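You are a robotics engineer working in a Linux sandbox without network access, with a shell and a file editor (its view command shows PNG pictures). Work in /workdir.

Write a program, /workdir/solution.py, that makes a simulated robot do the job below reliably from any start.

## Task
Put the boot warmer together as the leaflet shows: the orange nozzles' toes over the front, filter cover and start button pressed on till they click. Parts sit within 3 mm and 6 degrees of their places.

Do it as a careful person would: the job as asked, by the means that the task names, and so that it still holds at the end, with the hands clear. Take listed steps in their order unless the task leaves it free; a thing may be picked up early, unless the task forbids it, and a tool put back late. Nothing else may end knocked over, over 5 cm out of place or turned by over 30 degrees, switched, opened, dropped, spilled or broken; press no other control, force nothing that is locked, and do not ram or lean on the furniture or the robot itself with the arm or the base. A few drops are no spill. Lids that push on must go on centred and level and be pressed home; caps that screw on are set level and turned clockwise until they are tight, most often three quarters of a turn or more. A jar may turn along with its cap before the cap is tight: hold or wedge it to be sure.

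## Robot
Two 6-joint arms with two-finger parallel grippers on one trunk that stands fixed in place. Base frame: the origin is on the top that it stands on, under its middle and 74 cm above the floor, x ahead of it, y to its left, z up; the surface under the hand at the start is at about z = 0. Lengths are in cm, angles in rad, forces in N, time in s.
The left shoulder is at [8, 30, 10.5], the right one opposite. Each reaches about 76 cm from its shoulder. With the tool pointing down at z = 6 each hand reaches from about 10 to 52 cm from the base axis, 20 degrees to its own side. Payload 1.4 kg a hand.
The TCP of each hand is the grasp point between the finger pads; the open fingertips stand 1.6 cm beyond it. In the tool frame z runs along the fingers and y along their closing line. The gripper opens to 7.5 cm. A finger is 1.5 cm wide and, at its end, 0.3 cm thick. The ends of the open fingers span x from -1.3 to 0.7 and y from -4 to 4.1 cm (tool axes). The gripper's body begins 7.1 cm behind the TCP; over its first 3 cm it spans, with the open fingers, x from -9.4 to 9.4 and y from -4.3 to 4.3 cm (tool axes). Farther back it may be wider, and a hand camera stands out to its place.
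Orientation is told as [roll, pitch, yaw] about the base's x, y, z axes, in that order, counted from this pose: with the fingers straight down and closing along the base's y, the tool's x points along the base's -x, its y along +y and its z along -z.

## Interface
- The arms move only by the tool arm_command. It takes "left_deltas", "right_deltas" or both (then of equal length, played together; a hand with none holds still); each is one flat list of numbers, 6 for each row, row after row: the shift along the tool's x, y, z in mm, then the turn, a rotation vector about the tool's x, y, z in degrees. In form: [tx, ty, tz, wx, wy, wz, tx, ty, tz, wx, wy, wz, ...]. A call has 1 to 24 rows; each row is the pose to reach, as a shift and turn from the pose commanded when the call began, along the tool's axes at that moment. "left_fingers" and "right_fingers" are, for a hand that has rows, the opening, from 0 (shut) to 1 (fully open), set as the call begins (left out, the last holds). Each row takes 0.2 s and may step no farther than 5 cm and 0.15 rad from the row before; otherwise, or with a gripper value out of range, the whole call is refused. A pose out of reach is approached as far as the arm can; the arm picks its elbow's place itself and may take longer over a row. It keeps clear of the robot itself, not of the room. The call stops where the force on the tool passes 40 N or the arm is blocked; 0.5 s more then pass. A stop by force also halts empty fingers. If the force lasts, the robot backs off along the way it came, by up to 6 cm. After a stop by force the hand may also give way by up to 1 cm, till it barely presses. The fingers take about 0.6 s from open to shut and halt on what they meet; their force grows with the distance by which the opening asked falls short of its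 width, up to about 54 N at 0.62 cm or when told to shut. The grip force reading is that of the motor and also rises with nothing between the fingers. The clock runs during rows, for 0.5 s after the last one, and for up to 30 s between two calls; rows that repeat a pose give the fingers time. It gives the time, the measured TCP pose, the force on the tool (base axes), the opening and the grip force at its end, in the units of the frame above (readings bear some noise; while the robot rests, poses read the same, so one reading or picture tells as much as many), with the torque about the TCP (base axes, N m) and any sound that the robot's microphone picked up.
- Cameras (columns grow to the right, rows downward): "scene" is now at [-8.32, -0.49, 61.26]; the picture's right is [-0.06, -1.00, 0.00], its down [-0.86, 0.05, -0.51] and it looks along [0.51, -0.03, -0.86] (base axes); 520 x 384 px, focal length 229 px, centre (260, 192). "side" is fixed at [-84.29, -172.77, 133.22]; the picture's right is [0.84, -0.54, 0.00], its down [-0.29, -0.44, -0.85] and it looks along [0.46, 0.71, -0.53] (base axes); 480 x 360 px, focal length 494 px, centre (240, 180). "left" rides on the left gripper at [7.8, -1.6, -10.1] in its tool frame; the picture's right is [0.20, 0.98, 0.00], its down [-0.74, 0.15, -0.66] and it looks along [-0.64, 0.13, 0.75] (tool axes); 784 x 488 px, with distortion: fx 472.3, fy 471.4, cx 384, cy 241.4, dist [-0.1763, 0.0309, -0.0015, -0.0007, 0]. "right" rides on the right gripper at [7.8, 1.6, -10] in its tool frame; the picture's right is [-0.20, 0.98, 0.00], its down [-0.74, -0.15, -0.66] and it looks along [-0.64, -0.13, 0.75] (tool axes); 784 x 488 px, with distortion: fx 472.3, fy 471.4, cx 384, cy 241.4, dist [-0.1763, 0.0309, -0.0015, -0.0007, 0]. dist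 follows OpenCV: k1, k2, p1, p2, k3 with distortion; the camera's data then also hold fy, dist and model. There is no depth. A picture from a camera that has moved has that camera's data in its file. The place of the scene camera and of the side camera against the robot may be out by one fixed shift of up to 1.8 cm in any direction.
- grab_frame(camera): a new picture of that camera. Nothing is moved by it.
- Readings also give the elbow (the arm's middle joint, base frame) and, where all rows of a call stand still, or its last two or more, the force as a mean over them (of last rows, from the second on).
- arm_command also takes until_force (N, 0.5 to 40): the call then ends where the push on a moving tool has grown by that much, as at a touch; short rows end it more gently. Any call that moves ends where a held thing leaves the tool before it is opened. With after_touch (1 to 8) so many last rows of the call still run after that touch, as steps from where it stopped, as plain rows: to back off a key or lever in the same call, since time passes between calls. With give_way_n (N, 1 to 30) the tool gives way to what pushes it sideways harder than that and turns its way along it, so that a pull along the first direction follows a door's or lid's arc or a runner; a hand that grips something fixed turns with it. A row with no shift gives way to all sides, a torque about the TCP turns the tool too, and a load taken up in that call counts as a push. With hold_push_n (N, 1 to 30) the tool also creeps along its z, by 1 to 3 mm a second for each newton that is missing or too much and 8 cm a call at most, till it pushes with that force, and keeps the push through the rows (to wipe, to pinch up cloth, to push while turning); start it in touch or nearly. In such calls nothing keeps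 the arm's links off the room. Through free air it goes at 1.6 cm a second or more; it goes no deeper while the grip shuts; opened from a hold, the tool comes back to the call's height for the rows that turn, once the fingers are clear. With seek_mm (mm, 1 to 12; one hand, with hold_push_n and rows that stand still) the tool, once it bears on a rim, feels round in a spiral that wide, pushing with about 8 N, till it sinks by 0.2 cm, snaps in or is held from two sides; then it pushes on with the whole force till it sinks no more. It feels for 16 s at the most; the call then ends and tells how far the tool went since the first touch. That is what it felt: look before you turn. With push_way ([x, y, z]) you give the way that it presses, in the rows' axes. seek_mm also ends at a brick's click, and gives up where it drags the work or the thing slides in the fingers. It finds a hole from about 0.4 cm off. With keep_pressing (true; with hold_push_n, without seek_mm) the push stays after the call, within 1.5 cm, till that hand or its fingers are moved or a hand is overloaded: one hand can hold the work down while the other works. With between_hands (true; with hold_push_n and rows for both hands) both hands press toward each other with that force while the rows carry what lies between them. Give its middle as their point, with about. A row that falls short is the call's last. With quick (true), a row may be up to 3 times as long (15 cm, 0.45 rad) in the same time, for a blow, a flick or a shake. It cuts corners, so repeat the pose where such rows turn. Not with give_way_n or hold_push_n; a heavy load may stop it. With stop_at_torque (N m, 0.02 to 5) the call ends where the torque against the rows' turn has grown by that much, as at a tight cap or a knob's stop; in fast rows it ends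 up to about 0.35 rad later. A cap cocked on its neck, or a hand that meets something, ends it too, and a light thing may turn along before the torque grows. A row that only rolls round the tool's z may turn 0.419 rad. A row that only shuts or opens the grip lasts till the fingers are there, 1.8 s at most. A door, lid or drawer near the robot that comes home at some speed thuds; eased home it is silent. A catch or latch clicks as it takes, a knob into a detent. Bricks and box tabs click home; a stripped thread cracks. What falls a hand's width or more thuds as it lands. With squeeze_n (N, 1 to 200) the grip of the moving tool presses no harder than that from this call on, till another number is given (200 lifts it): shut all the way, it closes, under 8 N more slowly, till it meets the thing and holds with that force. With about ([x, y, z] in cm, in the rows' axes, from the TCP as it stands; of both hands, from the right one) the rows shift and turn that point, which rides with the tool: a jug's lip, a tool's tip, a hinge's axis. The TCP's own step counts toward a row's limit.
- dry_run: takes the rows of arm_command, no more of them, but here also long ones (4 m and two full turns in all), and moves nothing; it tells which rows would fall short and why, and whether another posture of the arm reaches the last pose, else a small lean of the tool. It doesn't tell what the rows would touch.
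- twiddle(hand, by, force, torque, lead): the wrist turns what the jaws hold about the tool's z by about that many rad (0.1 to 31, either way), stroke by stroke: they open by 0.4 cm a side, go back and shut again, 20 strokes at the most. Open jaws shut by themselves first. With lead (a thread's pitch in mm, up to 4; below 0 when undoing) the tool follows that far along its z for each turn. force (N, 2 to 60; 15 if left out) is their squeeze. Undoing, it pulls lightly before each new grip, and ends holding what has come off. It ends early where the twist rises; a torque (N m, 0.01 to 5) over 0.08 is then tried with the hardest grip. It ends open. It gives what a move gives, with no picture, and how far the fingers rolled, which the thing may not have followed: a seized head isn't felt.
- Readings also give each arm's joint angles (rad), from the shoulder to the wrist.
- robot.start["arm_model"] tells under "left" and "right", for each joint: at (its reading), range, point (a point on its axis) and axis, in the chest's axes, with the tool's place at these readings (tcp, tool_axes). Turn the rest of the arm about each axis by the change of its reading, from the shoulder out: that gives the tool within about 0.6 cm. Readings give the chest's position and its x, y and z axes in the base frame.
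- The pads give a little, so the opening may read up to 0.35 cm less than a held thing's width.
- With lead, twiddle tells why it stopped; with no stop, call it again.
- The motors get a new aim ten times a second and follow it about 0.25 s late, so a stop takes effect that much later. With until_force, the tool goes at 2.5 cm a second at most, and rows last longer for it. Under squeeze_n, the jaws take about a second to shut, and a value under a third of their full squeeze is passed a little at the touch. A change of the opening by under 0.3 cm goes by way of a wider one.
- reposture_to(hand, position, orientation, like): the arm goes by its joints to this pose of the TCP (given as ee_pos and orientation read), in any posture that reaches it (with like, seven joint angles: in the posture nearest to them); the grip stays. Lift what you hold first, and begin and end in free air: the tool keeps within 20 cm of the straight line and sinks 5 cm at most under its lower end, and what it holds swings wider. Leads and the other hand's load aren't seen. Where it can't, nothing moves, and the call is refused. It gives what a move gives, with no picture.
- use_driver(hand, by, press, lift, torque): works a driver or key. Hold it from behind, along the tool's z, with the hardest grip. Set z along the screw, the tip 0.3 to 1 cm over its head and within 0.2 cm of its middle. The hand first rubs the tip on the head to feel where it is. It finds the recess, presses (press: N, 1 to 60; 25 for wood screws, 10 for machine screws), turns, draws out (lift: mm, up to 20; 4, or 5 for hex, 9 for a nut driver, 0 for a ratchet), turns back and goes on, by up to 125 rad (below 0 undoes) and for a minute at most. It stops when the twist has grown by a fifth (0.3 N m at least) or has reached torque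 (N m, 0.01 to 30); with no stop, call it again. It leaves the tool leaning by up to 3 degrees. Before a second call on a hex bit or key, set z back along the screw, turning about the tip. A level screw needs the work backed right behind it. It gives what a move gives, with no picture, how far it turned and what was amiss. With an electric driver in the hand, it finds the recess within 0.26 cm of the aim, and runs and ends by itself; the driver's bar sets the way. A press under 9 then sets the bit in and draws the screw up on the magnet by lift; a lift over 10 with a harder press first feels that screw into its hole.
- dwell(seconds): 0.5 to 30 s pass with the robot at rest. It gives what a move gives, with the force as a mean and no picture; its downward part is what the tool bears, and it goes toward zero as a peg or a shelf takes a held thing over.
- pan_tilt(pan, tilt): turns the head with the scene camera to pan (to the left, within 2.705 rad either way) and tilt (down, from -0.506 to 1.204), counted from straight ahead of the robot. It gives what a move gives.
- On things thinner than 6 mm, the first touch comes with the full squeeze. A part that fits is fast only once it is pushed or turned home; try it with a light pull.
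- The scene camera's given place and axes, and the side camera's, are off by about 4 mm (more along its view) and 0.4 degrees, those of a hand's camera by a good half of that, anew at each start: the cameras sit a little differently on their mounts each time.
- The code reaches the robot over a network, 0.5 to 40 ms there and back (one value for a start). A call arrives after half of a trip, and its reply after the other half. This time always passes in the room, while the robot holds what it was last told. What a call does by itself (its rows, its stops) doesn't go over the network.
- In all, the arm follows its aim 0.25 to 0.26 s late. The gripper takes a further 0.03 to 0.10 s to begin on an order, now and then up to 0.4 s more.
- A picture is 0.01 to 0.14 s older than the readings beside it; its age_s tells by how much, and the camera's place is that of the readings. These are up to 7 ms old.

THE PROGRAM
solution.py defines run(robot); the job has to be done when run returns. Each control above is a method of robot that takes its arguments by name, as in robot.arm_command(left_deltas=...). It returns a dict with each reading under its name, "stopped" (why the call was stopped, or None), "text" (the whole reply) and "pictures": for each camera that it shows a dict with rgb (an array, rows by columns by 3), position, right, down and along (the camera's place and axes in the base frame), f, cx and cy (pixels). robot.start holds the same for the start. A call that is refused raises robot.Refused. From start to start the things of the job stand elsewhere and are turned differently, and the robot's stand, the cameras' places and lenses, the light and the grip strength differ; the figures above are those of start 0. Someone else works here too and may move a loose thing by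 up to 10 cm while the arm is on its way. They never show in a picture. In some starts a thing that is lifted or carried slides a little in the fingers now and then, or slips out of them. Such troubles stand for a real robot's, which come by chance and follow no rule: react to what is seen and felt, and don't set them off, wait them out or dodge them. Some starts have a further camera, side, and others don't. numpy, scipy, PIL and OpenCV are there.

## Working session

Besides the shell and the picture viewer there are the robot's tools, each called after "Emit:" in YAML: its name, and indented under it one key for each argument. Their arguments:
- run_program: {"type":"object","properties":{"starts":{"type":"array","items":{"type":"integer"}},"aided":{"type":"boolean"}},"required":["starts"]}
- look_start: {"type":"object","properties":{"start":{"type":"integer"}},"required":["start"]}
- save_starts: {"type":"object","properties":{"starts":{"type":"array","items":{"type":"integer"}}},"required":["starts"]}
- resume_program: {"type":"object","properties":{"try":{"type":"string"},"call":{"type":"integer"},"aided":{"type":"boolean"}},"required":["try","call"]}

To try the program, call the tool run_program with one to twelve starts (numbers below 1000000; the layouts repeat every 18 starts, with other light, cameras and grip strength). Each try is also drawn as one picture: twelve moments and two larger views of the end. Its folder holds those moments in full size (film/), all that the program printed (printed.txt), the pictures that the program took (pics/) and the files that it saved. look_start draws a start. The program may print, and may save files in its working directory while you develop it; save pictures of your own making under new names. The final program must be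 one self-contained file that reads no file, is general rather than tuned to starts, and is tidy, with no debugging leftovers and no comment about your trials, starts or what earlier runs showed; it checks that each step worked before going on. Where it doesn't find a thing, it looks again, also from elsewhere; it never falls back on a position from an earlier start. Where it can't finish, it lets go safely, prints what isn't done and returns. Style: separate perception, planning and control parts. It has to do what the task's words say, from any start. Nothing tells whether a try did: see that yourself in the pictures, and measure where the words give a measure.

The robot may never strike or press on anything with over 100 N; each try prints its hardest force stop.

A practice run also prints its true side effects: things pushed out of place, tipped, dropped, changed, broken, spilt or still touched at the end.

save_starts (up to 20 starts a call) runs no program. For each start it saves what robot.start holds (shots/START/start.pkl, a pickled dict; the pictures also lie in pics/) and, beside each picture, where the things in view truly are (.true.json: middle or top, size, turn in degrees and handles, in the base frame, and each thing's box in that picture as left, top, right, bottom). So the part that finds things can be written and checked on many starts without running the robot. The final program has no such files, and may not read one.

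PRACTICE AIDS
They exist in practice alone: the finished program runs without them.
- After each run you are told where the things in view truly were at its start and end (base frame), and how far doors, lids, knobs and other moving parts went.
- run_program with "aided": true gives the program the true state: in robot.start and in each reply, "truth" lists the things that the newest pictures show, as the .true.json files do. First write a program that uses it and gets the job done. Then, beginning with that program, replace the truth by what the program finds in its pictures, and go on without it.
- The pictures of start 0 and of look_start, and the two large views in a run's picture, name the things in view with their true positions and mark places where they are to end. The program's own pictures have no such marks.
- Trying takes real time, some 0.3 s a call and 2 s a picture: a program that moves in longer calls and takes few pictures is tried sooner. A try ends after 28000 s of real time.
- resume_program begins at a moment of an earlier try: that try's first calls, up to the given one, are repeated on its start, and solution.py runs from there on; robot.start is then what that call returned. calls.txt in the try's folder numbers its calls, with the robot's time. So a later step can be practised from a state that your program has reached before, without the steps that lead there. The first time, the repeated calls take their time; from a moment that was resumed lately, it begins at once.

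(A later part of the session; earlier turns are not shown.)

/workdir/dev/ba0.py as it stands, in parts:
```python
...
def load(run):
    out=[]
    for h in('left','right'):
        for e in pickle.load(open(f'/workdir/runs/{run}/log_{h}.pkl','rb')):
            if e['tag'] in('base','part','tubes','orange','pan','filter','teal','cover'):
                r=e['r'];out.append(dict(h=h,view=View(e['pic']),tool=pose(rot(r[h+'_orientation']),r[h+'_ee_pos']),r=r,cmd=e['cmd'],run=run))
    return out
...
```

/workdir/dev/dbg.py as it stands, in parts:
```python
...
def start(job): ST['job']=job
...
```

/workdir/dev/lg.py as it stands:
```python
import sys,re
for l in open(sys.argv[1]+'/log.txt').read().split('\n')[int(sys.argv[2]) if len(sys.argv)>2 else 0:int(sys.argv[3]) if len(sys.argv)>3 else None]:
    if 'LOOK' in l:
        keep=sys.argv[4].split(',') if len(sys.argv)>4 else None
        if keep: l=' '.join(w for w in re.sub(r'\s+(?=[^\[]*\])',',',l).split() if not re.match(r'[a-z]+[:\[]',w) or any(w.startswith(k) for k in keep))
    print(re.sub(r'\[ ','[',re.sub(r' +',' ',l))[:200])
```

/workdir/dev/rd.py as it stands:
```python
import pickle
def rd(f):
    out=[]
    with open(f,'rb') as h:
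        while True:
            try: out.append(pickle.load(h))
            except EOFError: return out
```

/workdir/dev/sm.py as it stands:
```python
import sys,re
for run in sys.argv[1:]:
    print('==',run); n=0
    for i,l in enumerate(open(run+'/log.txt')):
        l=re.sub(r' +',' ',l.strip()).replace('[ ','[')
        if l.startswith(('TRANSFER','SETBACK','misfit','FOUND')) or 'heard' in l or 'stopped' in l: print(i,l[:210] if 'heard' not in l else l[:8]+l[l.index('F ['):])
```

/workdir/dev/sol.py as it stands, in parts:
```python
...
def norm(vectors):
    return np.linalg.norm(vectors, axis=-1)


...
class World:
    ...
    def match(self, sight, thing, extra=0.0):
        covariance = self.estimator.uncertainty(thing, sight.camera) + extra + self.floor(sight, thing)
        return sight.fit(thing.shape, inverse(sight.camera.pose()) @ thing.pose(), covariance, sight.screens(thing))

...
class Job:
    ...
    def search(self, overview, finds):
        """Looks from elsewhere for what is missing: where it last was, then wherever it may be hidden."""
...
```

Emit:
run_program:
  starts: [100,101,103,104]
  aided: true

```text
start 100: the program ran to its end; ended at 1287 s after 363 calls; force stops 0; side effects: none; picture: runs/013_start100/film.png
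truly, at the start (base frame, cm): boot warmer base middle [31.3, 13.1, 3.6], turned 30.0 degrees; drip pan middle [27.4, 37.2, 0.8], turned -1.0 degrees; long grey tube middle [7.7, 48.3, 5.2], turned -127.0 degrees; long grey tube middle [45.8, 61.9, 5.2], turned 150.0 degrees; long grey tube middle [11.9, -8.1, 5.2], turned -28.0 degrees; long grey tube middle [45.2, -13.4, 5.2], turned 91.0 degrees; short black tube middle [13.4, 55.4, 3.7], turned 45.0 degrees; orange boot nozzle middle [27.5, 46.1, 3.2], turned -61.0 degrees; teal glove nozzle middle [46.6, 45.6, 3.4], turned -123.0 degrees; short black tube middle [47.4, -23.2, 3.7], turned -136.0 degrees; orange boot nozzle middle [30.3, -14.4, 3.2], turned -73.0 degrees; teal glove nozzle middle [46.7, -6.5, 3.4], turned -94.0 degrees; air filter middle [35.6, -7.8, 1.6], turned 28.0 degrees; cedar cartridge middle [58.9, -6.8, 1.6], turned -176.0 degrees; filter cover middle [35.0, -23.2, 1.9], turned -174.0 degrees; start button middle [16.7, 48.8, 0.9], turned 72.0 degrees
truly, at the end (base frame, cm): boot warmer base middle [31.3, 13.1, 3.6], turned 30.0 degrees; drip pan middle [29.2, 16.7, 5.8], turned 31.0 degrees; long grey tube middle [7.7, 48.3, 5.2], turned -127.0 degrees; long grey tube middle [45.8, 61.9, 5.2], turned 150.0 degrees; long grey tube middle [11.9, -8.1, 5.2], turned -28.0 degrees; long grey tube middle [45.2, -13.4, 5.2], turned 91.0 degrees; short black tube middle [13.4, 55.4, 3.7], turned 45.0 degrees; orange boot nozzle middle [27.5, 46.1, 3.2], turned -61.0 degrees; teal glove nozzle middle [46.6, 45.6, 3.4], turned -123.0 degrees; short black tube middle [47.4, -23.2, 3.7], turned -136.0 degrees; orange boot nozzle middle [30.3, -14.4, 3.2], turned -73.0 degrees; teal glove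 nozzle middle [46.7, -6.5, 3.4], turned -94.0 degrees; air filter middle [25.8, 4.3, 6.6], turned 36.0 degrees; cedar cartridge middle [58.9, -6.8, 1.6], turned -176.0 degrees; filter cover middle [35.0, -23.2, 1.9], turned -174.0 degrees; start button middle [16.7, 48.8, 0.9], turned 72.0 degrees
ridge is not where it was.
Setback: the cedar cartridge is not where it was.
Setback: the cedar cartridge is not where it was.
Setback: the cedar cartridge is not where it was.
Setback: the cedar cartridge is not where it was.
Setback: the cedar cartridge is not where it was.
Setback: the cedar cartridge is not where it was.
Setback: the cedar cartridge is not where it was.
Setback: the cedar cartridge is not where it was.
Setback: the cedar cartridge is not where it was.
Setback: the cedar cartridge is not where it was.
Setback: the cedar cartridge is not where it was.
Setback: the cedar cartridge is not where it was.
Setback: the cedar cartridge is not where it was.
Setback: the cedar cartridge is not where it was.
Setback: the cedar cartridge is not where it was.
Setback: the cedar cartridge is not where it was.
Setback: the cedar cartridge is not where it was.
Setback: the cedar cartridge is not where it was.
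Setback: the cedar cartridge is not where it was.
Setback: the cedar cartridge is not where it was.
Setback: the cedar cartridge is not where it was.
Setback: the cedar cartridge is not where it was.
Setback: the cedar cartridge is not where it was.
Setback: the cedar cartridge is not where it was.
Setback: the cedar cartridge is not where it was.
Setback: the cedar cartridge is not where it was.
Setback: the cedar cartridge is not where it was.
Setback: the cedar cartridge is not where it was.
Setback: the cedar cartridge is not where it was.
Setback: the cedar cartridge is not where it was.
Setback: the cedar cartridge is not where it was.
Setback: the cedar cartridge is not where it was.
Setback: the cedar cartridge is not where it was.
Setback: the cedar cartridge is not where it was.
Setback: the cedar cartridge is not where it was.
Setback: the cedar cartridge is not where it was.
Setback: the cedar cartridge is not where it was.
Setback: the cedar cartridge is not where it was.
Setback: the cedar cartridge is not where it was.
Setback: the cedar cartridge is not where it was.
Setback: the cedar cartridge is not where it was.
Setback: the cedar cartridge is not where it was.
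Setback: the cedar cartridge is not where it was.
Setback: the cedar cartridge is not where it was.
Setback: the cedar cartridge is not where it was.
Cannot go on: there were too many setbacks.
Not done: cedar cartridge, start button, filter cover, grey tube, grey tube, grey tube, grey tube, teal nozzle, teal nozzle, black tube, black tube, orange nozzle, orange nozzle.

start 101: the program ran to its end; ended at 619 s after 411 calls; force stops 0; side effects: none; picture: runs/013_start101/film.png
truly, at the start (base frame, cm): boot warmer base middle [34.4, -3.3, 3.6], turned -89.0 degrees; drip pan middle [16.3, -8.1, 0.8], turned -103.0 degrees; long grey tube middle [49.1, 35.4, 5.2], turned 97.0 degrees; long grey tube middle [49.5, 42.9, 5.2], turned -127.0 degrees; long grey tube middle [49.1, -17.1, 5.2], turned -100.0 degrees; long grey tube middle [51.2, -49.1, 5.2], turned -175.0 degrees; short black tube middle [51.2, 24.7, 3.7], turned 171.0 degrees; orange boot nozzle middle [23.0, 25.3, 3.2], turned -55.0 degrees; teal glove nozzle middle [38.3, 35.9, 3.4], turned -93.0 degrees; short black tube middle [44.0, -29.8, 3.7], turned 157.0 degrees; orange boot nozzle middle [26.3, -33.6, 3.2], turned -104.0 degrees; teal glove nozzle middle [34.6, -23.6, 3.4], turned -90.0 degrees; air filter middle [22.7, -26.3, 1.6], turned -84.0 degrees; cedar cartridge middle [48.9, -39.7, 1.6], turned 178.0 degrees; filter cover middle [42.3, -40.0, 1.9], turned 94.0 degrees; start button middle [38.2, 30.2, 0.9], turned -85.0 degrees
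truly, at the end (base frame, cm): boot warmer base middle [34.4, -3.3, 3.6], turned -89.0 degrees; drip pan middle [38.6, -3.2, 5.8], turned -89.0 degrees; long grey tube middle [38.5, 0.3, 10.6], turned 60.0 degrees; long grey tube middle [38.3, 7.6, 10.6], turned -171.0 degrees; long grey tube middle [38.8, -14.0, 10.6], turned -107.0 degrees; long grey tube middle [38.6, -6.7, 10.6], turned -83.0 degrees; short black tube middle [38.4, 7.6, 17.6], turned 146.0 degrees; orange boot nozzle middle [37.6, -14.0, 22.6], turned -88.0 degrees; teal glove nozzle middle [38.5, 0.3, 17.3], turned -151.0 degrees; short black tube middle [38.8, -13.9, 17.6], turned -162.0 degrees; orange boot nozzle middle [37.2, 7.6, 22.6], turned -89.0 degrees; teal glove nozzle middle [38.6, -6.7, 17.3], turned -72.0 degrees; air filter middle [29.4, 5.7, 6.6], turned -25.0 degrees; cedar cartridge middle [29.4, 1.3, 6.6], turned -113.0 degrees; filter cover middle [29.4, 3.6, 6.9], turned -89.0 degrees; start button middle [29.6, -12.9, 5.9], turned 151.0 degrees
The boot warmer is put together.

start 103: the program ran to its end; ended at 795 s after 486 calls; force stops 0; side effects: none; picture: runs/013_start103/film.png
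truly, at the start (base frame, cm): boot warmer base middle [30.8, -4.4, 3.6], turned -90.0 degrees; drip pan middle [19.9, 17.7, 0.8], turned 0.0 degrees; long grey tube middle [41.6, 37.1, 5.2], turned 133.0 degrees; long grey tube middle [28.7, 40.9, 5.2], turned 74.0 degrees; long grey tube middle [44.4, -12.3, 5.2], turned 164.0 degrees; long grey tube middle [9.3, -6.1, 5.2], turned -50.0 degrees; short black tube middle [39.3, 19.2, 3.7], turned -120.0 degrees; orange boot nozzle middle [22.5, 24.6, 3.2], turned -94.0 degrees; teal glove nozzle middle [35.4, 26.9, 3.4], turned -86.0 degrees; short black tube middle [4.2, -16.1, 3.7], turned -73.0 degrees; orange boot nozzle middle [38.4, -29.0, 3.2], turned 105.0 degrees; teal glove nozzle middle [27.7, -23.9, 3.4], turned 97.0 degrees; air filter middle [14.8, -15.9, 1.6], turned -109.0 degrees; cedar cartridge middle [25.8, -38.1, 1.6], turned -52.0 degrees; filter cover middle [16.4, -46.3, 1.9], turned 83.0 degrees; start button middle [29.6, 26.5, 0.9], turned -13.0 degrees
truly, at the end (base frame, cm): boot warmer base middle [30.8, -4.4, 3.6], turned -90.0 degrees; drip pan middle [35.1, -4.4, 5.8], turned -90.0 degrees; long grey tube middle [35.0, -8.0, 10.6], turned 45.0 degrees; long grey tube middle [35.0, 6.4, 10.6], turned 13.0 degrees; long grey tube middle [35.0, -15.2, 10.6], turned 165.0 degrees; long grey tube middle [35.1, -0.8, 10.6], turned -84.0 degrees; short black tube middle [35.1, 6.4, 17.6], turned -149.0 degrees; orange boot nozzle middle [33.8, -15.1, 22.6], turned -90.0 degrees; teal glove nozzle middle [35.0, -8.0, 17.3], turned -113.0 degrees; short black tube middle [35.0, -15.1, 17.6], turned -102.0 degrees; orange boot nozzle middle [33.9, 6.3, 22.6], turned -89.0 degrees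; teal glove nozzle middle [35.1, -0.8, 17.3], turned 109.0 degrees; air filter middle [26.0, 4.6, 6.6], turned -46.0 degrees; cedar cartridge middle [26.0, 0.2, 6.6], turned 44.0 degrees; filter cover middle [26.0, 2.6, 6.9], turned -90.0 degrees; start button middle [25.8, -13.9, 5.9], turned -88.0 degrees
Setback: the drip pan is not where it should be.
Setback: the left arm cannot reach that far.
The boot warmer is put together.

start 104: the program ran to its end; ended at 643 s after 388 calls; force stops 0; side effects: none; picture: runs/013_start104/film.png
truly, at the start (base frame, cm): boot warmer base middle [23.3, -6.6, 3.6], turned 167.0 degrees; drip pan middle [32.7, 11.5, 0.8], turned -5.0 degrees; long grey tube middle [46.6, 21.6, 5.2], turned -53.0 degrees; long grey tube middle [22.2, 35.9, 5.2], turned 2.0 degrees; long grey tube middle [28.3, -24.0, 5.2], turned -43.0 degrees; long grey tube middle [46.2, -52.3, 5.2], turned -112.0 degrees; short black tube middle [39.2, 19.9, 3.7], turned 107.0 degrees; orange boot nozzle middle [25.5, 20.8, 3.2], turned -94.0 degrees; teal glove nozzle middle [36.8, 29.5, 3.4], turned 20.0 degrees; short black tube middle [39.5, -26.5, 3.7], turned 127.0 degrees; orange boot nozzle middle [31.6, -36.7, 3.2], turned -96.0 degrees; teal glove nozzle middle [30.5, -30.5, 3.4], turned -84.0 degrees; air filter middle [13.0, -23.9, 1.6], turned -72.0 degrees; cedar cartridge middle [40.3, -44.6, 1.6], turned -40.0 degrees; filter cover middle [25.3, -48.8, 1.9], turned 67.0 degrees; start button middle [11.8, 17.1, 0.9], turned -93.0 degrees
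truly, at the end (base frame, cm): boot warmer base middle [23.3, -6.6, 3.6], turned 167.0 degrees; drip pan middle [22.4, -10.7, 5.8], turned -13.0 degrees; long grey tube middle [32.8, -13.2, 10.6], turned -103.0 degrees; long grey tube middle [18.8, -9.9, 10.6], turned -103.0 degrees; long grey tube middle [25.9, -11.5, 10.6], turned 2.0 degrees; long grey tube middle [43.5, -49.7, 2.0], turned -106.0 degrees; short black tube middle [39.2, 19.9, 3.7], turned 107.0 degrees; orange boot nozzle middle [25.5, 20.8, 3.2], turned -94.0 degrees; teal glove nozzle middle [36.8, 29.5, 3.4], turned 20.0 degrees; short black tube middle [39.5, -26.5, 3.7], turned 127.0 degrees; orange boot nozzle middle [31.6, -36.7, 3.2], turned -96.0 degrees; teal glove nozzle middle [30.5, -30.5, 3.4], turned -84.0 degrees; cedar cartridge middle [29.0, -3.0, 6.6], turned 34.0 degrees; filter cover middle [31.2, -3.5, 6.9], turned 166.0 degrees; start button middle [15.2, 0.4, 5.9], turned -143.0 degrees
truly, parts that move: door lever turns from 0 (shut) to 40 (open) degrees: -0 at the start, -0 to -0 on the way, -0 at the end
Setback: the fingers did not close on the start button as they should.
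Setback: the grey tube or its place has shifted.
Setback: the grey tube or its place has shifted.
Setback: the grey tube or its place has shifted.
Setback: the grey tube or its place has shifted.
Setback: the grey tube or its place has shifted.
Setback: the grey tube is not where it was.
Cannot go on: a part is not to be found.
Not done: grey tube, teal nozzle, teal nozzle, black tube, black tube, orange nozzle, orange nozzle.
```

```bash
cd /workdir; python3 dev/sm.py runs/013_start100 | cut -c1-200 | head -30; python3 dev/sm.py runs/013_start104 | cut -c1-170 | grep -v "FOUND MISS"
```

```text
== runs/013_start100
8 FOUND base[32. 14.4 3.4]t0 leafl[62.9 21.9 12.5]t0 pan[24.9 38.6 0.8]t0 teal[47.4 -5.3 3.4]t0 teal[47.2 47.2 3.4]t0 butto[17.1 50.3 0.8]t0 orang[31.1 -13.3 3.2]t0 grey[46.1 -12.2 5.1]t0 cedar[59.7 -
11 FOUND grey[45.9 63.1 5.2]t0 MISSING ['grey tube', 'black tube']
15 FOUND MISSING ['grey tube', 'black tube']
20 FOUND MISSING ['grey tube', 'black tube']
26 FOUND black[14. 55.6 3.7]t0 MISSING ['orange nozzle', 'teal nozzle', 'grey tube']
32 FOUND grey[7.8 48.1 5.2]t0 MISSING ['orange nozzle', 'teal nozzle']
37 FOUND teal[47. 46.1 3.4]t0 orang[28. 46.5 3.2]t0 MISSING ['black tube']
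41 FOUND black[13.5 55. 3.6]t0 MISSING []
55 FOUND base[32.1 13.8 3.4]t0 cedar[59.8 -6. 1.6]t0 MISSING []
56 TRANSFER drip pan left at [28.7 38. -0.1] -> slot [30. 17.4 5. ] lean 0 tilt 0 wide 7.5 cost 0.4 real 155s
74 misfit drip pan 0.05 -0.05 0.7
81 TRANSFER air filter left at [36.5 -7.4 0. ] -> slot [26.5 4.8 5.4] lean 0 tilt 20 wide 5.4 cost 0.0 real 195s
101 misfit air filter 0.11 0.36 0.2
108 TRANSFER cedar cartridge right at [59.5 -6.3 -0. ] -> slot [30.2 7. 5.4] lean 0 tilt 50 wide 4.6 cost 1.1 real 238s
111 SETBACK the cedar cartridge is not where it was
115 FOUND teal[47.3 -6. 3.4]t0 teal[47.5 46.3 3.4]t0 cedar[59.5 -6.3 1.6]t0 grey[46.4 62.7 5.2]t0 MISSING []
116 TRANSFER cedar cartridge right at [59.5 -6.3 -0. ] -> slot [30.2 7.1 5.4] lean 0 tilt 50 wide 4.6 cost 2.8 real 251s
119 SETBACK the cedar cartridge is not where it was
123 FOUND teal[47.3 -6. 3.4]t0 teal[47.5 46.3 3.4]t0 cedar[59.5 -6.3 1.6]t0 grey[46.4 62.7 5.2]t0 MISSING []
124 TRANSFER cedar cartridge right at [59.5 -6.3 -0. ] -> slot [30.3 7.1 5.4] lean 0 tilt 50 wide 4.6 cost 4.5 real 264s
127 SETBACK the cedar cartridge is not where it was
131 FOUND teal[47.3 -5.9 3.4]t0 teal[47.6 46.4 3.4]t0 cedar[59.6 -6.2 1.6]t0 grey[46.5 62.8 5.2]t0 MISSING []
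132 TRANSFER cedar cartridge right at [59.6 -6.2 -0. ] -> slot [30.3 7.1 5.4] lean 0 tilt 50 wide 4.6 cost 6.2 real 281s
135 SETBACK the cedar cartridge is not where it was
139 FOUND teal[47.3 -6. 3.4]t0 cedar[59.6 -6.4 1.6]t0 MISSING []
140 TRANSFER cedar cartridge right at [59.6 -6.4 -0. ] -> table [37. -3. 0.] lean 0 tilt 45 wide 4.6 cost 6.9 real 299s
143 SETBACK the cedar cartridge is not where it was
147 FOUND teal[47.4 -6. 3.4]t0 teal[47.6 46.3 3.4]t0 cedar[59.6 -6.3 1.6]t0 grey[46.5 62.6 5.2]t0 MISSING []
148 TRANSFER cedar cartridge right at [59.6 -6.3 -0. ] -> slot [30.4 7.1 5.4] lean 0 tilt 50 wide 4.6 cost 8.6 real 318s
== runs/013_start104
8 FOUND base[24. -6.3 3.4]t0 leafl[59.6 -6.9 12.5]t0 pan[33.2 11.9 0.8]t0 butto[12.3 17.5 0.8]t0 teal[37.4 30. 3.4]t0 grey[29.1 -23.8 5.1]t0 grey[47.2 -52.3 5.1]t0 cedar[
24 TRANSFER drip pan left at [33.2 11.8 -0. ] -> slot [22.9 -10.5 5. ] lean 0 tilt 20 wide 7.5 cost 0.4 real 61s
42 misfit drip pan 0.04 0.05 0.2
49 TRANSFER cedar cartridge right at [40.9 -44.6 -0. ] -> slot [29.5 -2.9 5.4] lean 0 tilt 10 wide 4.6 cost 0.0 real 102s
68 misfit cedar cartridge 0.07 0.18 0.6
75 TRANSFER air filter right at [13.4 -23.9 -0. ] -> slot [33.7 -3.9 5.4] lean 0 tilt 10 wide 5.4 cost 0.9 real 147s
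93 misfit air filter 0.06 0.35 0.5
101 TRANSFER filter cover right at [25.8 -49. -0. ] -> slot [31.7 -3.6 5.3] lean 0 tilt 10 wide 7.5 cost 0.3 real 189s
125 misfit filter cover 0.05 0.13 0.3
138 #125 204F [-1 -1 6] o0.0 g19 {'heard': 'snap'}
144 TRANSFER start button right at [12.3 17.1 -0. ] -> slot [15.7 0.4 5.2] lean 0 tilt 20 wide 5.0 cost 0.0 real 270s
156 SETBACK the fingers did not close on the start button as they should
162 TRANSFER start button left at [12.3 17.1 0. ] -> slot [15.7 0.4 5.2] lean 0 tilt 10 wide 5.0 cost 0.1 real 291s
183 misfit start button 0.14 0.31 1.6
200 #180 286F [-1 1 11] o0.0 g4 {'heard': 'snap'}
208 TRANSFER grey tube right at [28.8 -24. 0. ] -> slot [33.4 -13.2 5.4] lean 0 tilt 20 wide 6.2 cost 0.0 real 366s
220 SETBACK the grey tube or its place has shifted
224 TRANSFER grey tube right at [35.6 -16.6 15.6] -> slot [33.3 -13.2 5.4] lean 0 tilt 20 wide 6.2 cost 0.0 real 391s
227 SETBACK the grey tube or its place has shifted
231 TRANSFER grey tube right at [35.6 -16.5 15.7] -> table [19. 12. 0.] lean 0 tilt 20 wide 6.2 cost 6.0 real 398s
247 TRANSFER grey tube right at [47.1 -52.1 0. ] -> slot [33.3 -13.2 5.4] lean 0 tilt 20 wide 6.2 cost 0.0 real 428s
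259 SETBACK the grey tube or its place has shifted
263 TRANSFER grey tube right at [35.7 -16.3 15.7] -> slot [33.3 -13.2 5.4] lean 0 tilt 20 wide 6.2 cost 0.0 real 453s
266 SETBACK the grey tube or its place has shifted
270 TRANSFER grey tube right at [35.6 -16.6 15.6] -> table [38.5 -48. 0. ] lean 0 tilt 20 wide 6.2 cost 6.0 real 459s
283 TRANSFER grey tube left at [47. 21.6 -0. ] -> slot [33.3 -13.2 5.4] lean 0 tilt 40 wide 6.2 cost 0.2 real 482s
302 misfit grey tube 0.12 0.05 0.2
310 misfit grey tube 21.43 -0.00 0.7
311 misfit grey tube 14.23 -0.00 0.7
312 misfit grey tube 7.03 -0.00 0.7
314 TRANSFER grey tube left at [19.2 12.1 0. ] -> slot [26.3 -11.6 5.4] lean 0 tilt 30 wide 6.2 cost 0.1 real 528s
330 misfit grey tube 0.02 0.05 0.4
338 misfit grey tube 14.36 0.05 0.1
339 misfit grey tube 21.50 0.01 0.3
340 misfit grey tube 7.16 0.05 0.1
341 misfit grey tube 14.30 0.01 0.3
342 misfit grey tube 7.24 0.05 0.1
344 TRANSFER grey tube left at [22.6 35.9 -0. ] -> slot [19.3 -9.9 5.4] lean 0 tilt 20 wide 6.2 cost 0.0 real 568s
359 misfit grey tube 0.08 0.06 0.1
367 misfit grey tube 14.36 0.05 0.1
368 misfit grey tube 7.13 0.04 0.1
369 misfit grey tube 21.50 0.01 0.3
370 misfit grey tube 7.16 0.05 0.1
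371 misfit grey tube 7.24 0.05 0.1
372 misfit grey tube 14.47 0.04 0.1
374 TRANSFER grey tube right at [38.6 -48. 0. ] -> slot [12.3 -8.3 5.4] lean 0 tilt 40 wide 6.2 cost 1.6 real 608s
387 SETBACK the grey tube or its place has shifted
393 misfit grey tube 14.38 0.03 0.1
394 misfit grey tube 7.18 0.04 0.4
395 misfit grey tube 21.51 0.00 0.3
396 misfit grey tube 7.18 0.03 0.1
397 misfit grey tube 7.22 0.03 0.1
398 misfit grey tube 14.42 0.04 0.4
399 TRANSFER grey tube right at [14.2 -9.1 17.7] -> table [38.5 -48. 0. ] lean 0 tilt 40 wide 6.2 cost 6.0 real 640s
412 misfit grey tube 14.38 0.03 0.1
413 misfit grey tube 7.18 0.03 0.4
414 misfit grey tube 21.51 0.00 0.3
415 misfit grey tube 7.18 0.03 0.1
416 misfit grey tube 7.22 0.03 0.1
417 misfit grey tube 14.42 0.03 0.4
419 TRANSFER grey tube right at [38.8 -48. 0. ] -> slot [12.3 -8.3 5.4] lean 0 tilt 20 wide 6.2 cost 2.6 real 669s
424 SETBACK the grey tube is not where it was
480 misfit grey tube 14.39 0.02 0.1
481 misfit grey tube 7.18 0.03 0.4
482 misfit grey tube 21.51 0.00 0.3
483 misfit grey tube 7.19 0.02 0.1
484 misfit grey tube 7.21 0.02 0.1
485 misfit grey tube 14.42 0.03 0.4
```

```bash
cd /workdir && python3 dev/lg.py runs/013_start104 208 230 grey,base; python3 dev/lg.py runs/013_start104 399 432 grey,base|cut -c1-150; python3 dev/lg.py runs/013_start104 144 158 butto
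```

```text
TRANSFER grey tube right at [28.8 -24. 0. ] -> slot [33.4 -13.2 5.4] lean 0 tilt 20 wide 6.2 cost 0.0 real 366s
#187 303 r n17 [27.11 -26.17 18.13] lag [0.49 -1.71 5.75] [-3.3 -8.5 -9.9] F [0 0 1] o6.17 g0 {'fingers': 0.82} 
#188 LOOK 56 right base:0.93/0.1 grey:0.84/0.5 grey:0.99/1.0 | err base[,0.52,-0.07,-0.14]t0/0.1
#189 306 r n9 [28.28 -24.77 8.99] lag [1.96 -2.43 5.78] [-3.6 -8.5 -10. ] F [0 0 4] o6.17 g0 
#190 LOOK 57 right base:0.85/0.2 grey:0.85/0.9 grey:0.99/0.5 | err base[,0.47,-0.05,-0.15]t0/0.1
#191 307 r n4 [29.15 -24.34 6.36] lag [2.43 -2.75 5.79] [-3.9 -8.3 -10. ] F [1 0 1] o6.17 g0 
#192 308 r n2 [28.85 -24.01 6.07] lag [2.52 -2.76 5.53] [-3.9 -7.7 -9.6] F [2 -1 0] o6.17 g0 
#193 309 r n2 [28.73 -23.96 6.25] lag [2.47 -2.71 5.49] [-3.6 -7.9 -9.5] F [1 0 1] o6.17 g0 
#194 311 r n3 [28.75 -23.92 6.26] lag [2.48 -2.67 5.5 ] [-3.6 -8.1 -9.6] F [0 0 0] o3.89 g38 {'n': 40, 'fingers': 0.0} 
#195 312 r n4 [28.2 -23.63 9.45] lag [1.93 -2.37 5.18] [-3.5 -7.5 -9.4] F [0 -1 -2] o3.89 g39 
#196 315 r n10 [34.8 -16.11 21.71] lag [1.45 -2.99 5.78] [-3.9 -7.9 -10.1] F [-1 0 -2] o3.89 g40 
#197 LOOK 58 right base:1.00/0.0 grey:0.87/0.8 grey:0.98/0.5 | err base[,0.46,-0.06,-0.15]t0/0.1 grey[,0.41,-0.05,0.06]t9/8.9
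SETBACK the grey tube or its place has shifted
CHECKPOINT 197
#198 317 r n3 [34.83 -16.1 21.71] lag [1.45 -2.98 5.78] [-3.9 -7.9 -10.1] F [-2 -1 -1] o3.89 g39 {'n': 40, 'fingers': 0.0} 
#199 LOOK 59 scene base:0.93/0.6 grey:0.95/0.3 grey:0.91/1.0 grey:0.91/0.9 grey:0.93/0.8 | err base[,0.46,-0.05,-0.15]t0/0.1 grey[,0.39,-0.02,0.1,]t9/8.9
TRANSFER grey tube right at [35.6 -16.6 15.6] -> slot [33.3 -13.2 5.4] lean 0 tilt 20 wide 6.2 cost 0.0 real 391s
#200 318 r n5 [34.93 -15.99 21.87] lag [1.56 -2.89 6.01] [-3.9 -7.8 -9.9] F [1 1 0] o3.89 g39 
#201 LOOK 60 right base:1.00/0.0 grey:0.87/0.8 grey:0.99/0.6 | err base[,0.45,-0.06,-0.15]t0/0.1 grey[,0.34,-0.07,0.11]t8/8.5
SETBACK the grey tube or its place has shifted
CHECKPOINT 201
#202 320 r n3 [34.9 -15.96 21.85] lag [1.56 -2.89 6. ] [-3.9 -7.8 -9.9] F [1 1 1] o3.89 g40 {'n': 40, 'fingers': 0.0} 
TRANSFER grey tube right at [14.2 -9.1 17.7] -> table [38.5 -48. 0. ] lean 0 tilt 40 wide 6.2 cost 6.0 real 640s
#330 532 r n24 [32.34 -54.91 29.66] lag [-6.25 -2.61 8.51] [-3.3 -8.1 -9.9] F [2 -1 4] o3.78 g37 
#331 533 r n5 [34.62 -51.51 18. ] lag [-3.83 -3.49 8.38] [-3.3 -7.8 -10.1] F [-2 0 0] o3.78 g36 
#332 LOOK 99 right grey:0.83/0.7* | err base[,0.48,-0.04,-0.15]t0/0.1 grey[,0.37,-0.04,0.02]t4/5.5
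#333 538 r n21 [39.12 -48.46 7.99] lag [-1.73 -4.73 8.89] [-3.2 -8.1 -9.9] F [0 -1 1] o3.78 g37 
#334 540 r n4 [38.8 -48.02 6.77] lag [-1.46 -4.79 8.69] [-3.6 -7.7 -9.7] F [-1 -1 0] o3.78 g37 
#335 541 r n2 [38.93 -48.05 6.73] lag [-1.09 -4.87 8.91] [-4. -8.1 -9.5] F [2 -1 2] o3.78 g37 
#336 542 r n3 [38.8 -48.01 6.6 ] lag [-1.23 -4.83 8.78] [-3.9 -8. -9.4] F [1 -1 0] o5.27 g0 {'fingers': 0.7} 
#337 544 r n7 [34.89 -44.79 10.67] lag [-1.22 -3.84 8.15] [-3.5 -8.4 -9.2] F [1 -2 1] o5.27 g0 
#338 LOOK 100 right grey:0.94/0.8 | err base[,0.44,-0.05,-0.15]t0/0.1
CHECKPOINT 338
#339 548 r n14 [27.37 -44.52 46.07] lag [-6.66 -0.87 7.08] [-3.3 -8. -9.7] F [0 0 -1] o5.27 g0 
#340 LOOK 101 scene base:0.95/0.4 grey:0.88/1.0 grey:0.87/0.9 grey:0.87/0.9 grey:0.97/1.0 | err base[,0.43,-0.04,-0.15]t0/0.1
 misfit grey tube 14.38 0.03 0.1
 misfit grey tube 7.18 0.03 0.4
 misfit grey tube 21.51 0.00 0.3
 misfit grey tube 7.18 0.03 0.1
 misfit grey tube 7.22 0.03 0.1
 misfit grey tube 14.42 0.03 0.4
#341 550 r n6 [27.23 -44.35 46.4 ] lag [-6.79 -0.7 7.4 ] [-3.4 -8.3 -9.6] F [-1 -1 0] o5.27 g0 
TRANSFER grey tube right at [38.8 -48. 0. ] -> slot [12.3 -8.3 5.4] lean 0 tilt 20 wide 6.2 cost 2.6 real 669s
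#342 554 r n16 [33.32 -50.25 19.04] lag [-3.55 -3.29 8.5 ] [-3.9 -8.9 -9.8] F [0 -1 0] o6.17 g0 {'fingers': 0.82} 
#343 LOOK 102 right grey:0.85/0.4 | err base[,0.43,-0.04,-0.15]t0/0.1
#344 558 r n12 [38.31 -47.88 6.79] lag [-1.32 -4.56 8.58] [-3.1 -8.3 -9.9] F [0 0 0] o6.17 g0 
#345 LOOK 103 right grey:0.17/1.0 | err base[,0.43,-0.04,-0.15]t0/0.1 grey[-4.81,1.59,3.15]t90/0.0 LOST:grey
SETBACK the grey tube is not where it was
CHECKPOINT 345
#346 563 r n20 [27.23 -44.36 46.22] lag [-6.8 -0.71 7.23] [-3.3 -8. -9.8] F [0 -1 1] o6.17 g0 
#347 LOOK 104 scene base:0.95/0.4 grey:0.88/1.0 grey:0.87/0.9 grey:0.86/0.9 grey:0.23/1.0? | err base[,0.42,-0.04,-0.15]t0/0.1 grey[-4.71,1.69,3.15]t9
FOUND MISSING ['grey tube']
#348 569 r n14 [23.34 -40.48 26.99] lag [-3.38 -1.08 6.44] [-3.8 -8.4 -9.8] F [-4 -2 -6] o7.48 g0 {'fingers': 1.0} 
#349 LOOK 105 right grey:0.16/0.8? | err base[,0.42,-0.04,-0.15]t0/0.1 grey[-4.71,1.69,3.15]t90/0.0 LOST:grey
FOUND MISSING ['grey tube']
TRANSFER start button right at [12.3 17.1 -0. ] -> slot [15.7 0.4 5.2] lean 0 tilt 20 wide 5.0 cost 0.0 real 270s
#130 217 r n24 [17.52 13.45 10.91] lag [-0.05 -0.04 0.28] [0.4 -0.1 0.4] F [-2 -9 -4] o4.98 g0 {'fingers': 0.67} 
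#131 218 r n3 [11.57 14.54 8.17] lag [-0.04 -0.08 0.17] [0.4 -0.2 0.2] F [0 -3 -1] o4.98 g0 {'fingers': 0.67} 
#132 LOOK 41 right butto:0.97/1.0 | err
#133 220 r n5 [12.05 15.95 4.37] lag [-0.02 -0.04 0.3 ] [0.1 -0.2 -0.3] F [-1 -2 0] o4.98 g0 
#134 LOOK 42 right butto:0.97/1.0 | err
#135 221 r n4 [12.13 16.32 3.74] lag [-0.11 -0.5 2.12] [0.1 -0.4 -3.6] F [0 -4 0] o4.98 g0 
#136 222 r n3 [12.11 16.31 3.76] lag [-0.24 -0.96 3.98] [-0.1 -0.7 -6.9] F [0 0 0] o4.98 g0 
#137 223 r n3 [12.11 16.31 3.76] lag [-0.33 -1.43 5.84] [-0.2 -1.1 -10.3] F [-1 -2 1] o4.98 g0 
#138 223 r n3 [12.11 16.31 3.76] lag [-0.38 -1.91 7.7 ] [-0.4 -1.4 -13.7] F [0 -1 1] o4.98 g0 
#139 226 r n3 [12.15 16.33 3.49] lag [-0.34 -1.87 7.43] [-0.4 -1. -13.4] F [-1 1 0] o0.0 g38 {'n': 40, 'fingers': 0.0} 
#140 227 r n3 [12.14 16.34 3.49] lag [-0.35 -1.86 7.43] [-0.4 -1.2 -13.5] F [1 2 0] o4.98 g0 {'fingers': 0.67} 
SETBACK the fingers did not close on the start button as they should
CHECKPOINT 140
```

```bash
cd /workdir/dev && python3 - <<'E'
from rd import rd
import numpy as np,re,collections,glob
np.set_printoptions(suppress=True,precision=2,linewidth=200)
Mv=rd('/workdir/runs/013_start104/moves.pkl')
for m in Mv:
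    if m['call'] in(133,135,136): print(m['call'],m['r']['text'][:420].replace('\n',' | '),'\n',m['r']['right_joint angles'],m['r']['right_elbow'],[k for k in m['r']if not k.startswith(('left','right'))],'\n')
c=collections.Counter()
for f in glob.glob('/workdir/runs/01[23]*/moves.pkl'):
    for m in rd(f):
        t=m['r']['text']; t=t[:t.index('time')] if 'time' in t else t[:100]
        c[f[14:-10],re.sub(r'[-\d.]+','N',t)[:200]]+=1
for k,v in sorted(c.items()): print(v,k)
E
```

```text
133 time: 220.0 | left_ee_pos: [33.99, 43.49, 39.1] | left_orientation: [0.009, -1.433, 0.44] | left_wrist_force: [0.4, -1.1, 0.1] | left_torque: [-0.01, 0.0, 0.02] | left_opening: 7.46 | left_grip_force: 0.0 | left_joint angles: [-0.45, -0.595, 0.0, 1.799, 0.506, 1.569, -0.002] | left_elbow: [-5.5, 24.39, 32.4] | right_ee_pos: [11.46, 16.49, 4.87] | right_orientation: [-0.003, -0.363, 1.4] | right_wrist_force: [-0.8, -2.5, 0.0] | right_torque: 
 [1.457, 0.621, 0.0, 1.311, 0.846, 1.593, 0.054] [7.99, -12.71, 31.98] ['stopped', 'text', 'time', 'chest position', 'chest axes', 'head pan, tilt', 'truth'] 

135 time: 221.2 | left_ee_pos: [33.98, 43.49, 39.1] | left_orientation: [0.007, -1.433, 0.44] | left_wrist_force: [-0.1, -0.1, -0.3] | left_torque: [0.03, 0.03, 0.0] | left_opening: 7.46 | left_grip_force: 0.2 | left_joint angles: [-0.45, -0.595, 0.0, 1.799, 0.506, 1.567, -0.002] | left_elbow: [-5.5, 24.39, 32.4] | right_ee_pos: [11.53, 16.82, 4.25] | right_orientation: [-0.005, -0.367, 1.422] | right_wrist_force: [-0.4, -4.4, -0.2] | right_tor 
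 [1.456, 0.634, 0.0, 1.316, 0.824, 1.588, 0.031] [8.0, -12.49, 31.79] ['stopped', 'text', 'time', 'chest position', 'chest axes', 'head pan, tilt', 'truth'] 

136 time: 221.9 | left_ee_pos: [33.98, 43.49, 39.1] | left_orientation: [0.007, -1.433, 0.44] | left_wrist_force: [-0.3, -0.4, 0.4] | left_torque: [0.02, 0.04, 0.0] | left_opening: 7.46 | left_grip_force: 0.2 | left_joint angles: [-0.45, -0.595, 0.0, 1.799, 0.506, 1.569, -0.002] | left_elbow: [-5.5, 24.39, 32.4] | right_ee_pos: [11.51, 16.81, 4.27] | right_orientation: [-0.005, -0.367, 1.422] | right_wrist_force: [0.1, 0.0, 0.4] | right_torque: 
 [1.456, 0.634, 0.0, 1.316, 0.824, 1.588, 0.031] [8.0, -12.49, 31.79] ['stopped', 'text', 'time', 'chest position', 'chest axes', 'head pan, tilt', 'truth'] 

337 ('012_start19', '')
280 ('012_start30', '')
200 ('013_start100', '')
280 ('013_start101', '')
331 ('013_start103', '')
271 ('013_start104', '')
```

```bash
cd /workdir/dev && python3 - <<'E'
from rd import rd
import numpy as np,re,collections,glob
c=collections.defaultdict(list)
for f in sorted(glob.glob('/workdir/runs/01[23]*/moves.pkl')):
    for m in rd(f):
        for l in m['r']['text'].split('\n'):
            if not re.match(r'(left|right)_|time|chest|head pan|truth',l): c[re.sub(r'-?\d[\d.]*','N',l)[:400]].append((f[18:-10],m['call']))
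for k,v in c.items(): print(len(v),v[:8],k)
E
cd ..; python3 dev/sm.py runs/013_start103 | grep -v misfit | cut -c1-150 | grep -B2 -A2 SETB; grep -n "lag" runs/013_start10[013]/log.txt | python3 -c "
import sys,re,numpy as np
for l in sys.stdin:
    v=np.array(re.search(r'lag \[(.*?)\]',l).group(1).split(),float)
    if np.linalg.norm(v)>1.3: print(re.sub(' +',' ',l.strip())[5:150])" | head -20
```

```text
897 [('start19', 1), ('start19', 2), ('start19', 5), ('start19', 14), ('start19', 15), ('start19', 17), ('start19', 18), ('start19', 20)] left joints allow a turn about the tool's z of: [N, N]
802 [('start19', 3), ('start19', 4), ('start19', 6), ('start19', 8), ('start19', 10), ('start19', 11), ('start19', 13), ('start19', 21)] right joints allow a turn about the tool's z of: [N, N]
10 [('start19', 160), ('start19', 197), ('start30', 130), ('start30', 166), ('start101', 119), ('start101', 167), ('start103', 182), ('start103', 219)] heard: snap
26 [('start100', 3), ('start104', 144), ('start104', 153), ('start104', 154), ('start104', 169), ('start104', 350), ('start104', 352), ('start104', 354)] right hand out of reach, approached as far as the arm can: row N (row N: joint N at its end (N is at the shoulder); short by N cm and N rad)
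6 [('start103', 355), ('start103', 356), ('start104', 135), ('start104', 136), ('start104', 137), ('start104', 138)] right hand out of reach, approached as far as the arm can: row N (row N: the arm would meet the robot's body; short by N cm and N rad)
19 FOUND grey[44.4 -11.7 5.2]t0 MISSING []
35 TRANSFER drip pan left at [19.5 18.3 -0. ] -> slot [34.6 -3.9 5. ] lean 0 tilt 20 wide 7.5 cost 1.5 real 83s
45 SETBACK the drip pan is not where it should be
49 FOUND pan[34.5 -3. 12. ]t20 orang[38. -28.5 3.2]t0 MISSING []
50 TRANSFER drip pan left at [34.5 -3.2 11.2] -> table [17.5 48. 0. ] lean 0 tilt 2 wide 7.5 cost 6.0 real 107s
63 TRANSFER drip pan left at [17.3 47.9 -0. ] -> slot [34.8 -3.9 5. ] lean 0 tilt 20 wide 7.5 cost 2.3 real 132s
77 SETBACK the left arm cannot reach that far
81 TRANSFER drip pan left at [34.7 -3.4 9. ] -> table [17.5 48. 0. ] lean 0 tilt 12 wide 7.5 cost 6.0 real 158s
94 TRANSFER drip pan left at [18.4 49. 0. ] -> slot [34.6 -4.2 5. ] lean 0 tilt 20 wide 7.5 cost 1.7 real 183s
013_start101/log.txt:135:#119 200 l n4 [29.28 3.53 10.46] lag [ 0.2 -0.25 1.52] [-1.7 -1.6 0. ] F [ 1 -2 8] o0.0 g22 {'heard': 'snap'}
013_start101/log.txt:186:#166 266 r n3 [ 29.3 -12.68 8.4 ] lag [0.53 0.43 1.29] [ 1.7 -2.1 0.1] F [2 2 8] o0.0 g11
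013_start101/log.txt:187:#167 267 r n3 [ 29.24 -12.66 8.26] lag [0.94 0.83 2.16] [ 2.8 -3.6 0. ] F [ 0 -1 13] o0.0 g12 {'heard': 'snap'}
013_start103/log.txt:53:#43 93 l n2 [16.55 45.12 5.8 ] lag [1.11 0.7 0.14] [ 1.8 -2.7 1. ] F [ 1 -3 -1] o5.54 g34
013_start103/log.txt:84:#69 136 l n8 [21.44 51.98 6.07] lag [1.2 1.2 0.63] [ 3.1 -3.1 -0.6] F [3 2 2] o5.54 g34
013_start103/log.txt:86:#71 138 l n7 [21.35 51.87 3.24] lag [2.35 2.51 0.78] [ 5.5 -5.2 -0.8] F [4 5 3] o5.54 g34
013_start103/log.txt:87:#72 139 l n5 [21.23 51.8 2.69] lag [3.39 3.61 1.03] [ 7.8 -7.7 -0.9] F [7 6 5] o5.54 g35
013_start103/log.txt:88:#73 141 l n4 [21.23 51.67 2.65] lag [4.46 4.6 1.57] [ 10.4 -10.5 -0.8] F [6 6 8] o5.54 g35
013_start103/log.txt:89:#74 142 l n3 [19.31 49.63 1.68] lag [2.47 2.56 0.68] [ 5.5 -5.5 -0.3] F [4 5 6] o6.94 g0 {'fingers': 0.92}
013_start103/log.txt:250:#218 384 r n3 [ 25.53 -13.56 8.45] lag [0.65 0.5 1.13] [ 2.1 -2.2 0.1] F [0 0 6] o0.0 g11
013_start103/log.txt:251:#219 386 r n4 [ 25.49 -13.55 8.3 ] lag [1.17 1.07 1.91] [ 3.3 -3.9 -0. ] F [-1 1 12] o0.0 g12 {'heard': 'snap'}
013_start103/log.txt:441:#355 600 r n2 [ 3.69 -15.69 3.7 ] lag [-0.05 1.21 0.86] [ 2.7 0.1 -0.2] F [-2 1 3] o6.19 g0
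013_start103/log.txt:442:#356 600 r n2 [ 3.69 -15.69 3.7 ] lag [-0.06 1.55 1.04] [ 3.2 0.1 -0.4] F [-1 0 3] o6.19 g0
013_start103/log.txt:443:#357 602 r n3 [ 3.78 -15.96 3.41] lag [0.03 1.28 0.73] [ 2.6 0.1 -0.3] F [ 0 -1 1] o3.8 g35 {'n': 40, 'fingers': 0.0}
013_start103/log.txt:530:#412 691 r n24 [26.09 17.26 19.91] lag [0.42 0.01 1.37] [ 1.5 0.1 -0.8] F [ -4 -11 -6] o5.69 g0 {'fingers': 0.76}
013_start103/log.txt:531:#413 692 r n4 [22.2 18.62 12.02] lag [0.48 0.57 1.8 ] [ 2.3 -0.3 -0.9] F [ 0 -2 0] o5.69 g0 {'fingers': 0.76}
013_start103/log.txt:533:#415 694 r n6 [22.5 19.69 6.88] lag [0.29 0.36 1.41] [ 1.2 -0.1 -0.5] F [ 0 -3 0] o5.69 g0
013_start103/log.txt:535:#417 696 r n4 [23.25 21.41 5.23] lag [-0.02 0.35 1.36] [ 1.1 0.1 -0.2] F [-1 -3 0] o5.69 g0
013_start103/log.txt:536:#418 697 r n2 [23.61 21.64 5.34] lag [0.03 0.53 1.43] [ 1.3 0.1 -0.2] F [-1 -3 -1] o5.69 g0
013_start103/log.txt:537:#419 698 r n2 [23.61 21.56 5.17] lag [0.08 0.64 1.32] [ 1.4 0.3 -0.2] F [0 2 1] o5.69 g0
```

```bash
cd /workdir/dev && python3 - <<'E'
from rd import rd
import numpy as np,re,collections,glob,pickle
for f in sorted(glob.glob('/workdir/runs/013*/moves.pkl')):
    n=0
    for m in rd(f):
        for l in m['r']['text'].split('\n'):
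            if 'out of reach' in l and n<9: n+=1; print(f[18:-10],m['call'],m['n'],l[l.index('can:')+4:][:130],m['r']['right_joint angles'],m['r']['right_ee_pos'])
d=pickle.load(open('/workdir/shots/0/start.pkl','rb')); print(d['arm_model']['right']['range'], d['arm_model']['right']['point'][:2])
E
cd ..; python3 dev/lg.py runs/013_start103 35 49 pan,base;  python3 dev/lg.py runs/013_start103 72 90 pan,base
```

```text
start100 3 2  row 2 (row 2: joint 4 at its end (1 is at the shoulder); short by 0.6 cm and 0.0 rad) [0.007, 0.471, 0.0, 1.173, 1.527, 1.566, -0.012] [39.76, -29.7, 14.35]
start103 355 2  row 1 (row 1: the arm would meet the robot's body; short by 0.4 cm and 0.017 rad) [1.852, -0.628, 0.0, 2.574, 0.881, 1.813, 0.796] [2.44, -14.3, 4.43]
start103 356 2  row 1 (row 1: the arm would meet the robot's body; short by 0.4 cm and 0.017 rad) [1.852, -0.628, 0.0, 2.574, 0.881, 1.813, 0.796] [2.44, -14.3, 4.43]
start104 135 4  row 2 (row 2: the arm would meet the robot's body; short by 1.0 cm and 0.035 rad) [1.456, 0.634, 0.0, 1.316, 0.824, 1.588, 0.031] [11.53, 16.82, 4.25]
start104 136 3  row 1 (row 1: the arm would meet the robot's body; short by 1.0 cm and 0.035 rad) [1.456, 0.634, 0.0, 1.316, 0.824, 1.588, 0.031] [11.51, 16.81, 4.27]
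start104 137 3  row 1 (row 1: the arm would meet the robot's body; short by 1.0 cm and 0.035 rad) [1.456, 0.634, 0.0, 1.316, 0.824, 1.588, 0.031] [11.51, 16.81, 4.27]
start104 138 3  row 1 (row 1: the arm would meet the robot's body; short by 1.0 cm and 0.035 rad) [1.456, 0.634, 0.0, 1.316, 0.824, 1.588, 0.031] [11.51, 16.81, 4.27]
start104 144 13  row 3 (row 3: joint 4 at its end (1 is at the shoulder); short by 0.7 cm and 0.0 rad) [-2.135, -0.251, 0.0, 0.808, 1.531, 0.223, -0.497] [12.49, -49.22, 50.21]
start104 153 24  row 1 (row 1: joint 4 at its end (1 is at the shoulder); short by 2.0 cm and 0.017 rad) [-2.142, -0.243, 0.0, 0.791, 1.546, 0.22, -0.508] [12.37, -49.2, 50.3]
start104 154 9  row 1 (row 1: joint 4 at its end (1 is at the shoulder); short by 2.3 cm and 0.105 rad) [-2.147, -0.269, 0.0, 0.841, 1.513, 0.201, -0.503] [12.52, -49.09, 50.14]
start104 169 24  row 1 (row 1: joint 4 at its end (1 is at the shoulder); short by 1.9 cm and 0.052 rad) [-2.175, -0.257, 0.0, 0.824, 1.541, 0.183, -0.524] [12.17, -49.14, 50.21]
start104 350 11  row 2 (row 2: joint 4 at its end (1 is at the shoulder); short by 0.5 cm and 0.0 rad) [-0.613, -0.449, 0.0, 1.482, 1.531, 1.614, 0.079] [20.49, -40.63, 29.5]
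[[-2.58309, 3.01942], [-1.53589, 2.05949], [0.0, 0.0], [0.03491, 3.05433], [-1.53589, 1.53589], [0.03491, 3.10669], [-2.05949, 2.05949]] [[6.0, -30.0, -4.09], [8.0, -29.99, 0.0]]
TRANSFER drip pan left at [19.5 18.3 -0. ] -> slot [34.6 -3.9 5. ] lean 0 tilt 20 wide 7.5 cost 1.5 real 83s
#31 72 l n17 [13.09 18.11 8.07] lag [0.1 -0.16 0.06] [-0.4 -0.1 -0.3] F [0 2 -1] o7.49 g0 {'fingers': 1.0} 
#32 LOOK 11 left pan:0.96/0.7 base:0.95/0.2 | err base[-0.37,0.48,-0.15]t0/0.0
#33 74 l n5 [14.23 18.3 4.3 ] lag [0.04 -0.08 0.18] [0. -0.5 -0.1] F [1 0 -1] o7.49 g0 
#34 LOOK 12 left pan:0.96/0.7 base:0.94/0.1 | err base[-0.39,0.47,-0.15]t0/0.0
#35 75 l n4 [15.1 18.29 1.89] lag [0.03 -0.03 0.21] [-0.1 -0.5 0.4] F [0 -1 0] o7.49 g0 
#36 78 l n3 [15.07 18.32 1.81] lag [0. 0. 0.14] [0.2 -0.2 0.1] F [0 0 1] o5.56 g34 {'n': 40, 'fingers': 0.0} 
#37 79 l n4 [15.02 18.49 4.54] lag [-0.06 0.17 -0.63] [0.4 0.1 0.3] F [-1 -3 -5] o5.54 g34 
#38 83 l n17 [34.24 1.32 11.74] lag [-0.36 0.92 0.15] [1.8 -0. 0.7] F [-3 3 0] o5.54 g34 
#39 LOOK 13 left pan:0.29/0.7 base:0.47/0.6 | err base[-0.38,0.47,-0.15]t0/0.0 pan[-0.31,0.22,-1.6,]t22/1.9 LOST:pan LOST:orang
SETBACK the drip pan is not where it should be
CHECKPOINT 39
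#40 86 l n3 [34.3 1.33 11.82] lag [-0.36 0.92 0.15] [1.8 -0. 0.7] F [-3 3 -1] o5.54 g34 {'n': 40, 'fingers': 0.0} 
#41 LOOK 14 scene base:0.85/0.9 pan:0.93/0.8*? | err base[-0.36,0.47,-0.15]t0/0.0 pan[-0.14,0.32,-0.25]t22/19.9
#61 118 l n3 [19.07 50.99 1.88] lag [-0.06 -0.09 -0.05] [-0.2 -0. -0.1] F [0 -1 -1] o5.54 g35 {'n': 40, 'fingers': 0.0} 
#62 119 l n4 [18.97 50.96 4.93] lag [-0.18 -0.12 -0.51] [-0.6 0.1 0.1] F [-1 -1 -5] o5.54 g34 
#63 125 l n24 [33.4 -2.9 16.72] lag [-0.02 0.1 -0.02] [0. 0.2 0.4] F [3 -5 3] o5.54 g34 
#64 126 l n4 [34.79 -7.12 11.4 ] lag [-0.01 0.34 -0.11] [0.9 0.3 0.3] F [-2 5 -2] o5.54 g34 
#65 LOOK 20 left pan:0.97/0.5 base:0.98/0.1 | err base[-0.18,0.49,-0.15]t0/0.0 pan[-0.11,0.47,-0.07]t7/7.3
SETBACK the left arm cannot reach that far
CHECKPOINT 65
#66 128 l n3 [34.79 -7.03 11.42] lag [-0.02 0.34 -0.09] [0.9 0.3 0.3] F [-2 3 -2] o5.54 g35 {'n': 40, 'fingers': 0.0} 
#67 LOOK 21 scene base:0.90/0.6 pan:0.91/0.9 | err base[-0.18,0.49,-0.15]t0/0.0 pan[-0.09,0.56,-0.1,]t7/7.4
TRANSFER drip pan left at [34.7 -3.4 9. ] -> table [17.5 48. 0. ] lean 0 tilt 12 wide 7.5 cost 6.0 real 158s
#68 134 l n24 [35.73 50.06 23.21] lag [-0.07 -0.17 0.17] [-0.2 0.3 -0.4] F [1 2 2] o5.54 g34 
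#69 136 l n8 [21.44 51.98 6.07] lag [1.2 1.2 0.63] [3.1 -3.1 -0.6] F [3 2 2] o5.54 g34 
#70 LOOK 22 left pan:0.90/0.5 | err base[-0.18,0.5,-0.15]t0/0.0 pan[-0.35,0.48,0.13]t5/4.9
#71 138 l n7 [21.35 51.87 3.24] lag [2.35 2.51 0.78] [5.5 -5.2 -0.8] F [4 5 3] o5.54 g34 
#72 139 l n5 [21.23 51.8 2.69] lag [3.39 3.61 1.03] [7.8 -7.7 -0.9] F [7 6 5] o5.54 g35 
#73 141 l n4 [21.23 51.67 2.65] lag [4.46 4.6 1.57] [10.4 -10.5 -0.8] F [6 6 8] o5.54 g35 
#74 142 l n3 [19.31 49.63 1.68] lag [2.47 2.56 0.68] [5.5 -5.5 -0.3] F [4 5 6] o6.94 g0 {'fingers': 0.92} 
#75 144 l n7 [16.47 46.12 7.07] lag [0.16 -0.24 -0.28] [-0.7 -0.4 0.1] F [0 -2 -1] o6.94 g0 
```

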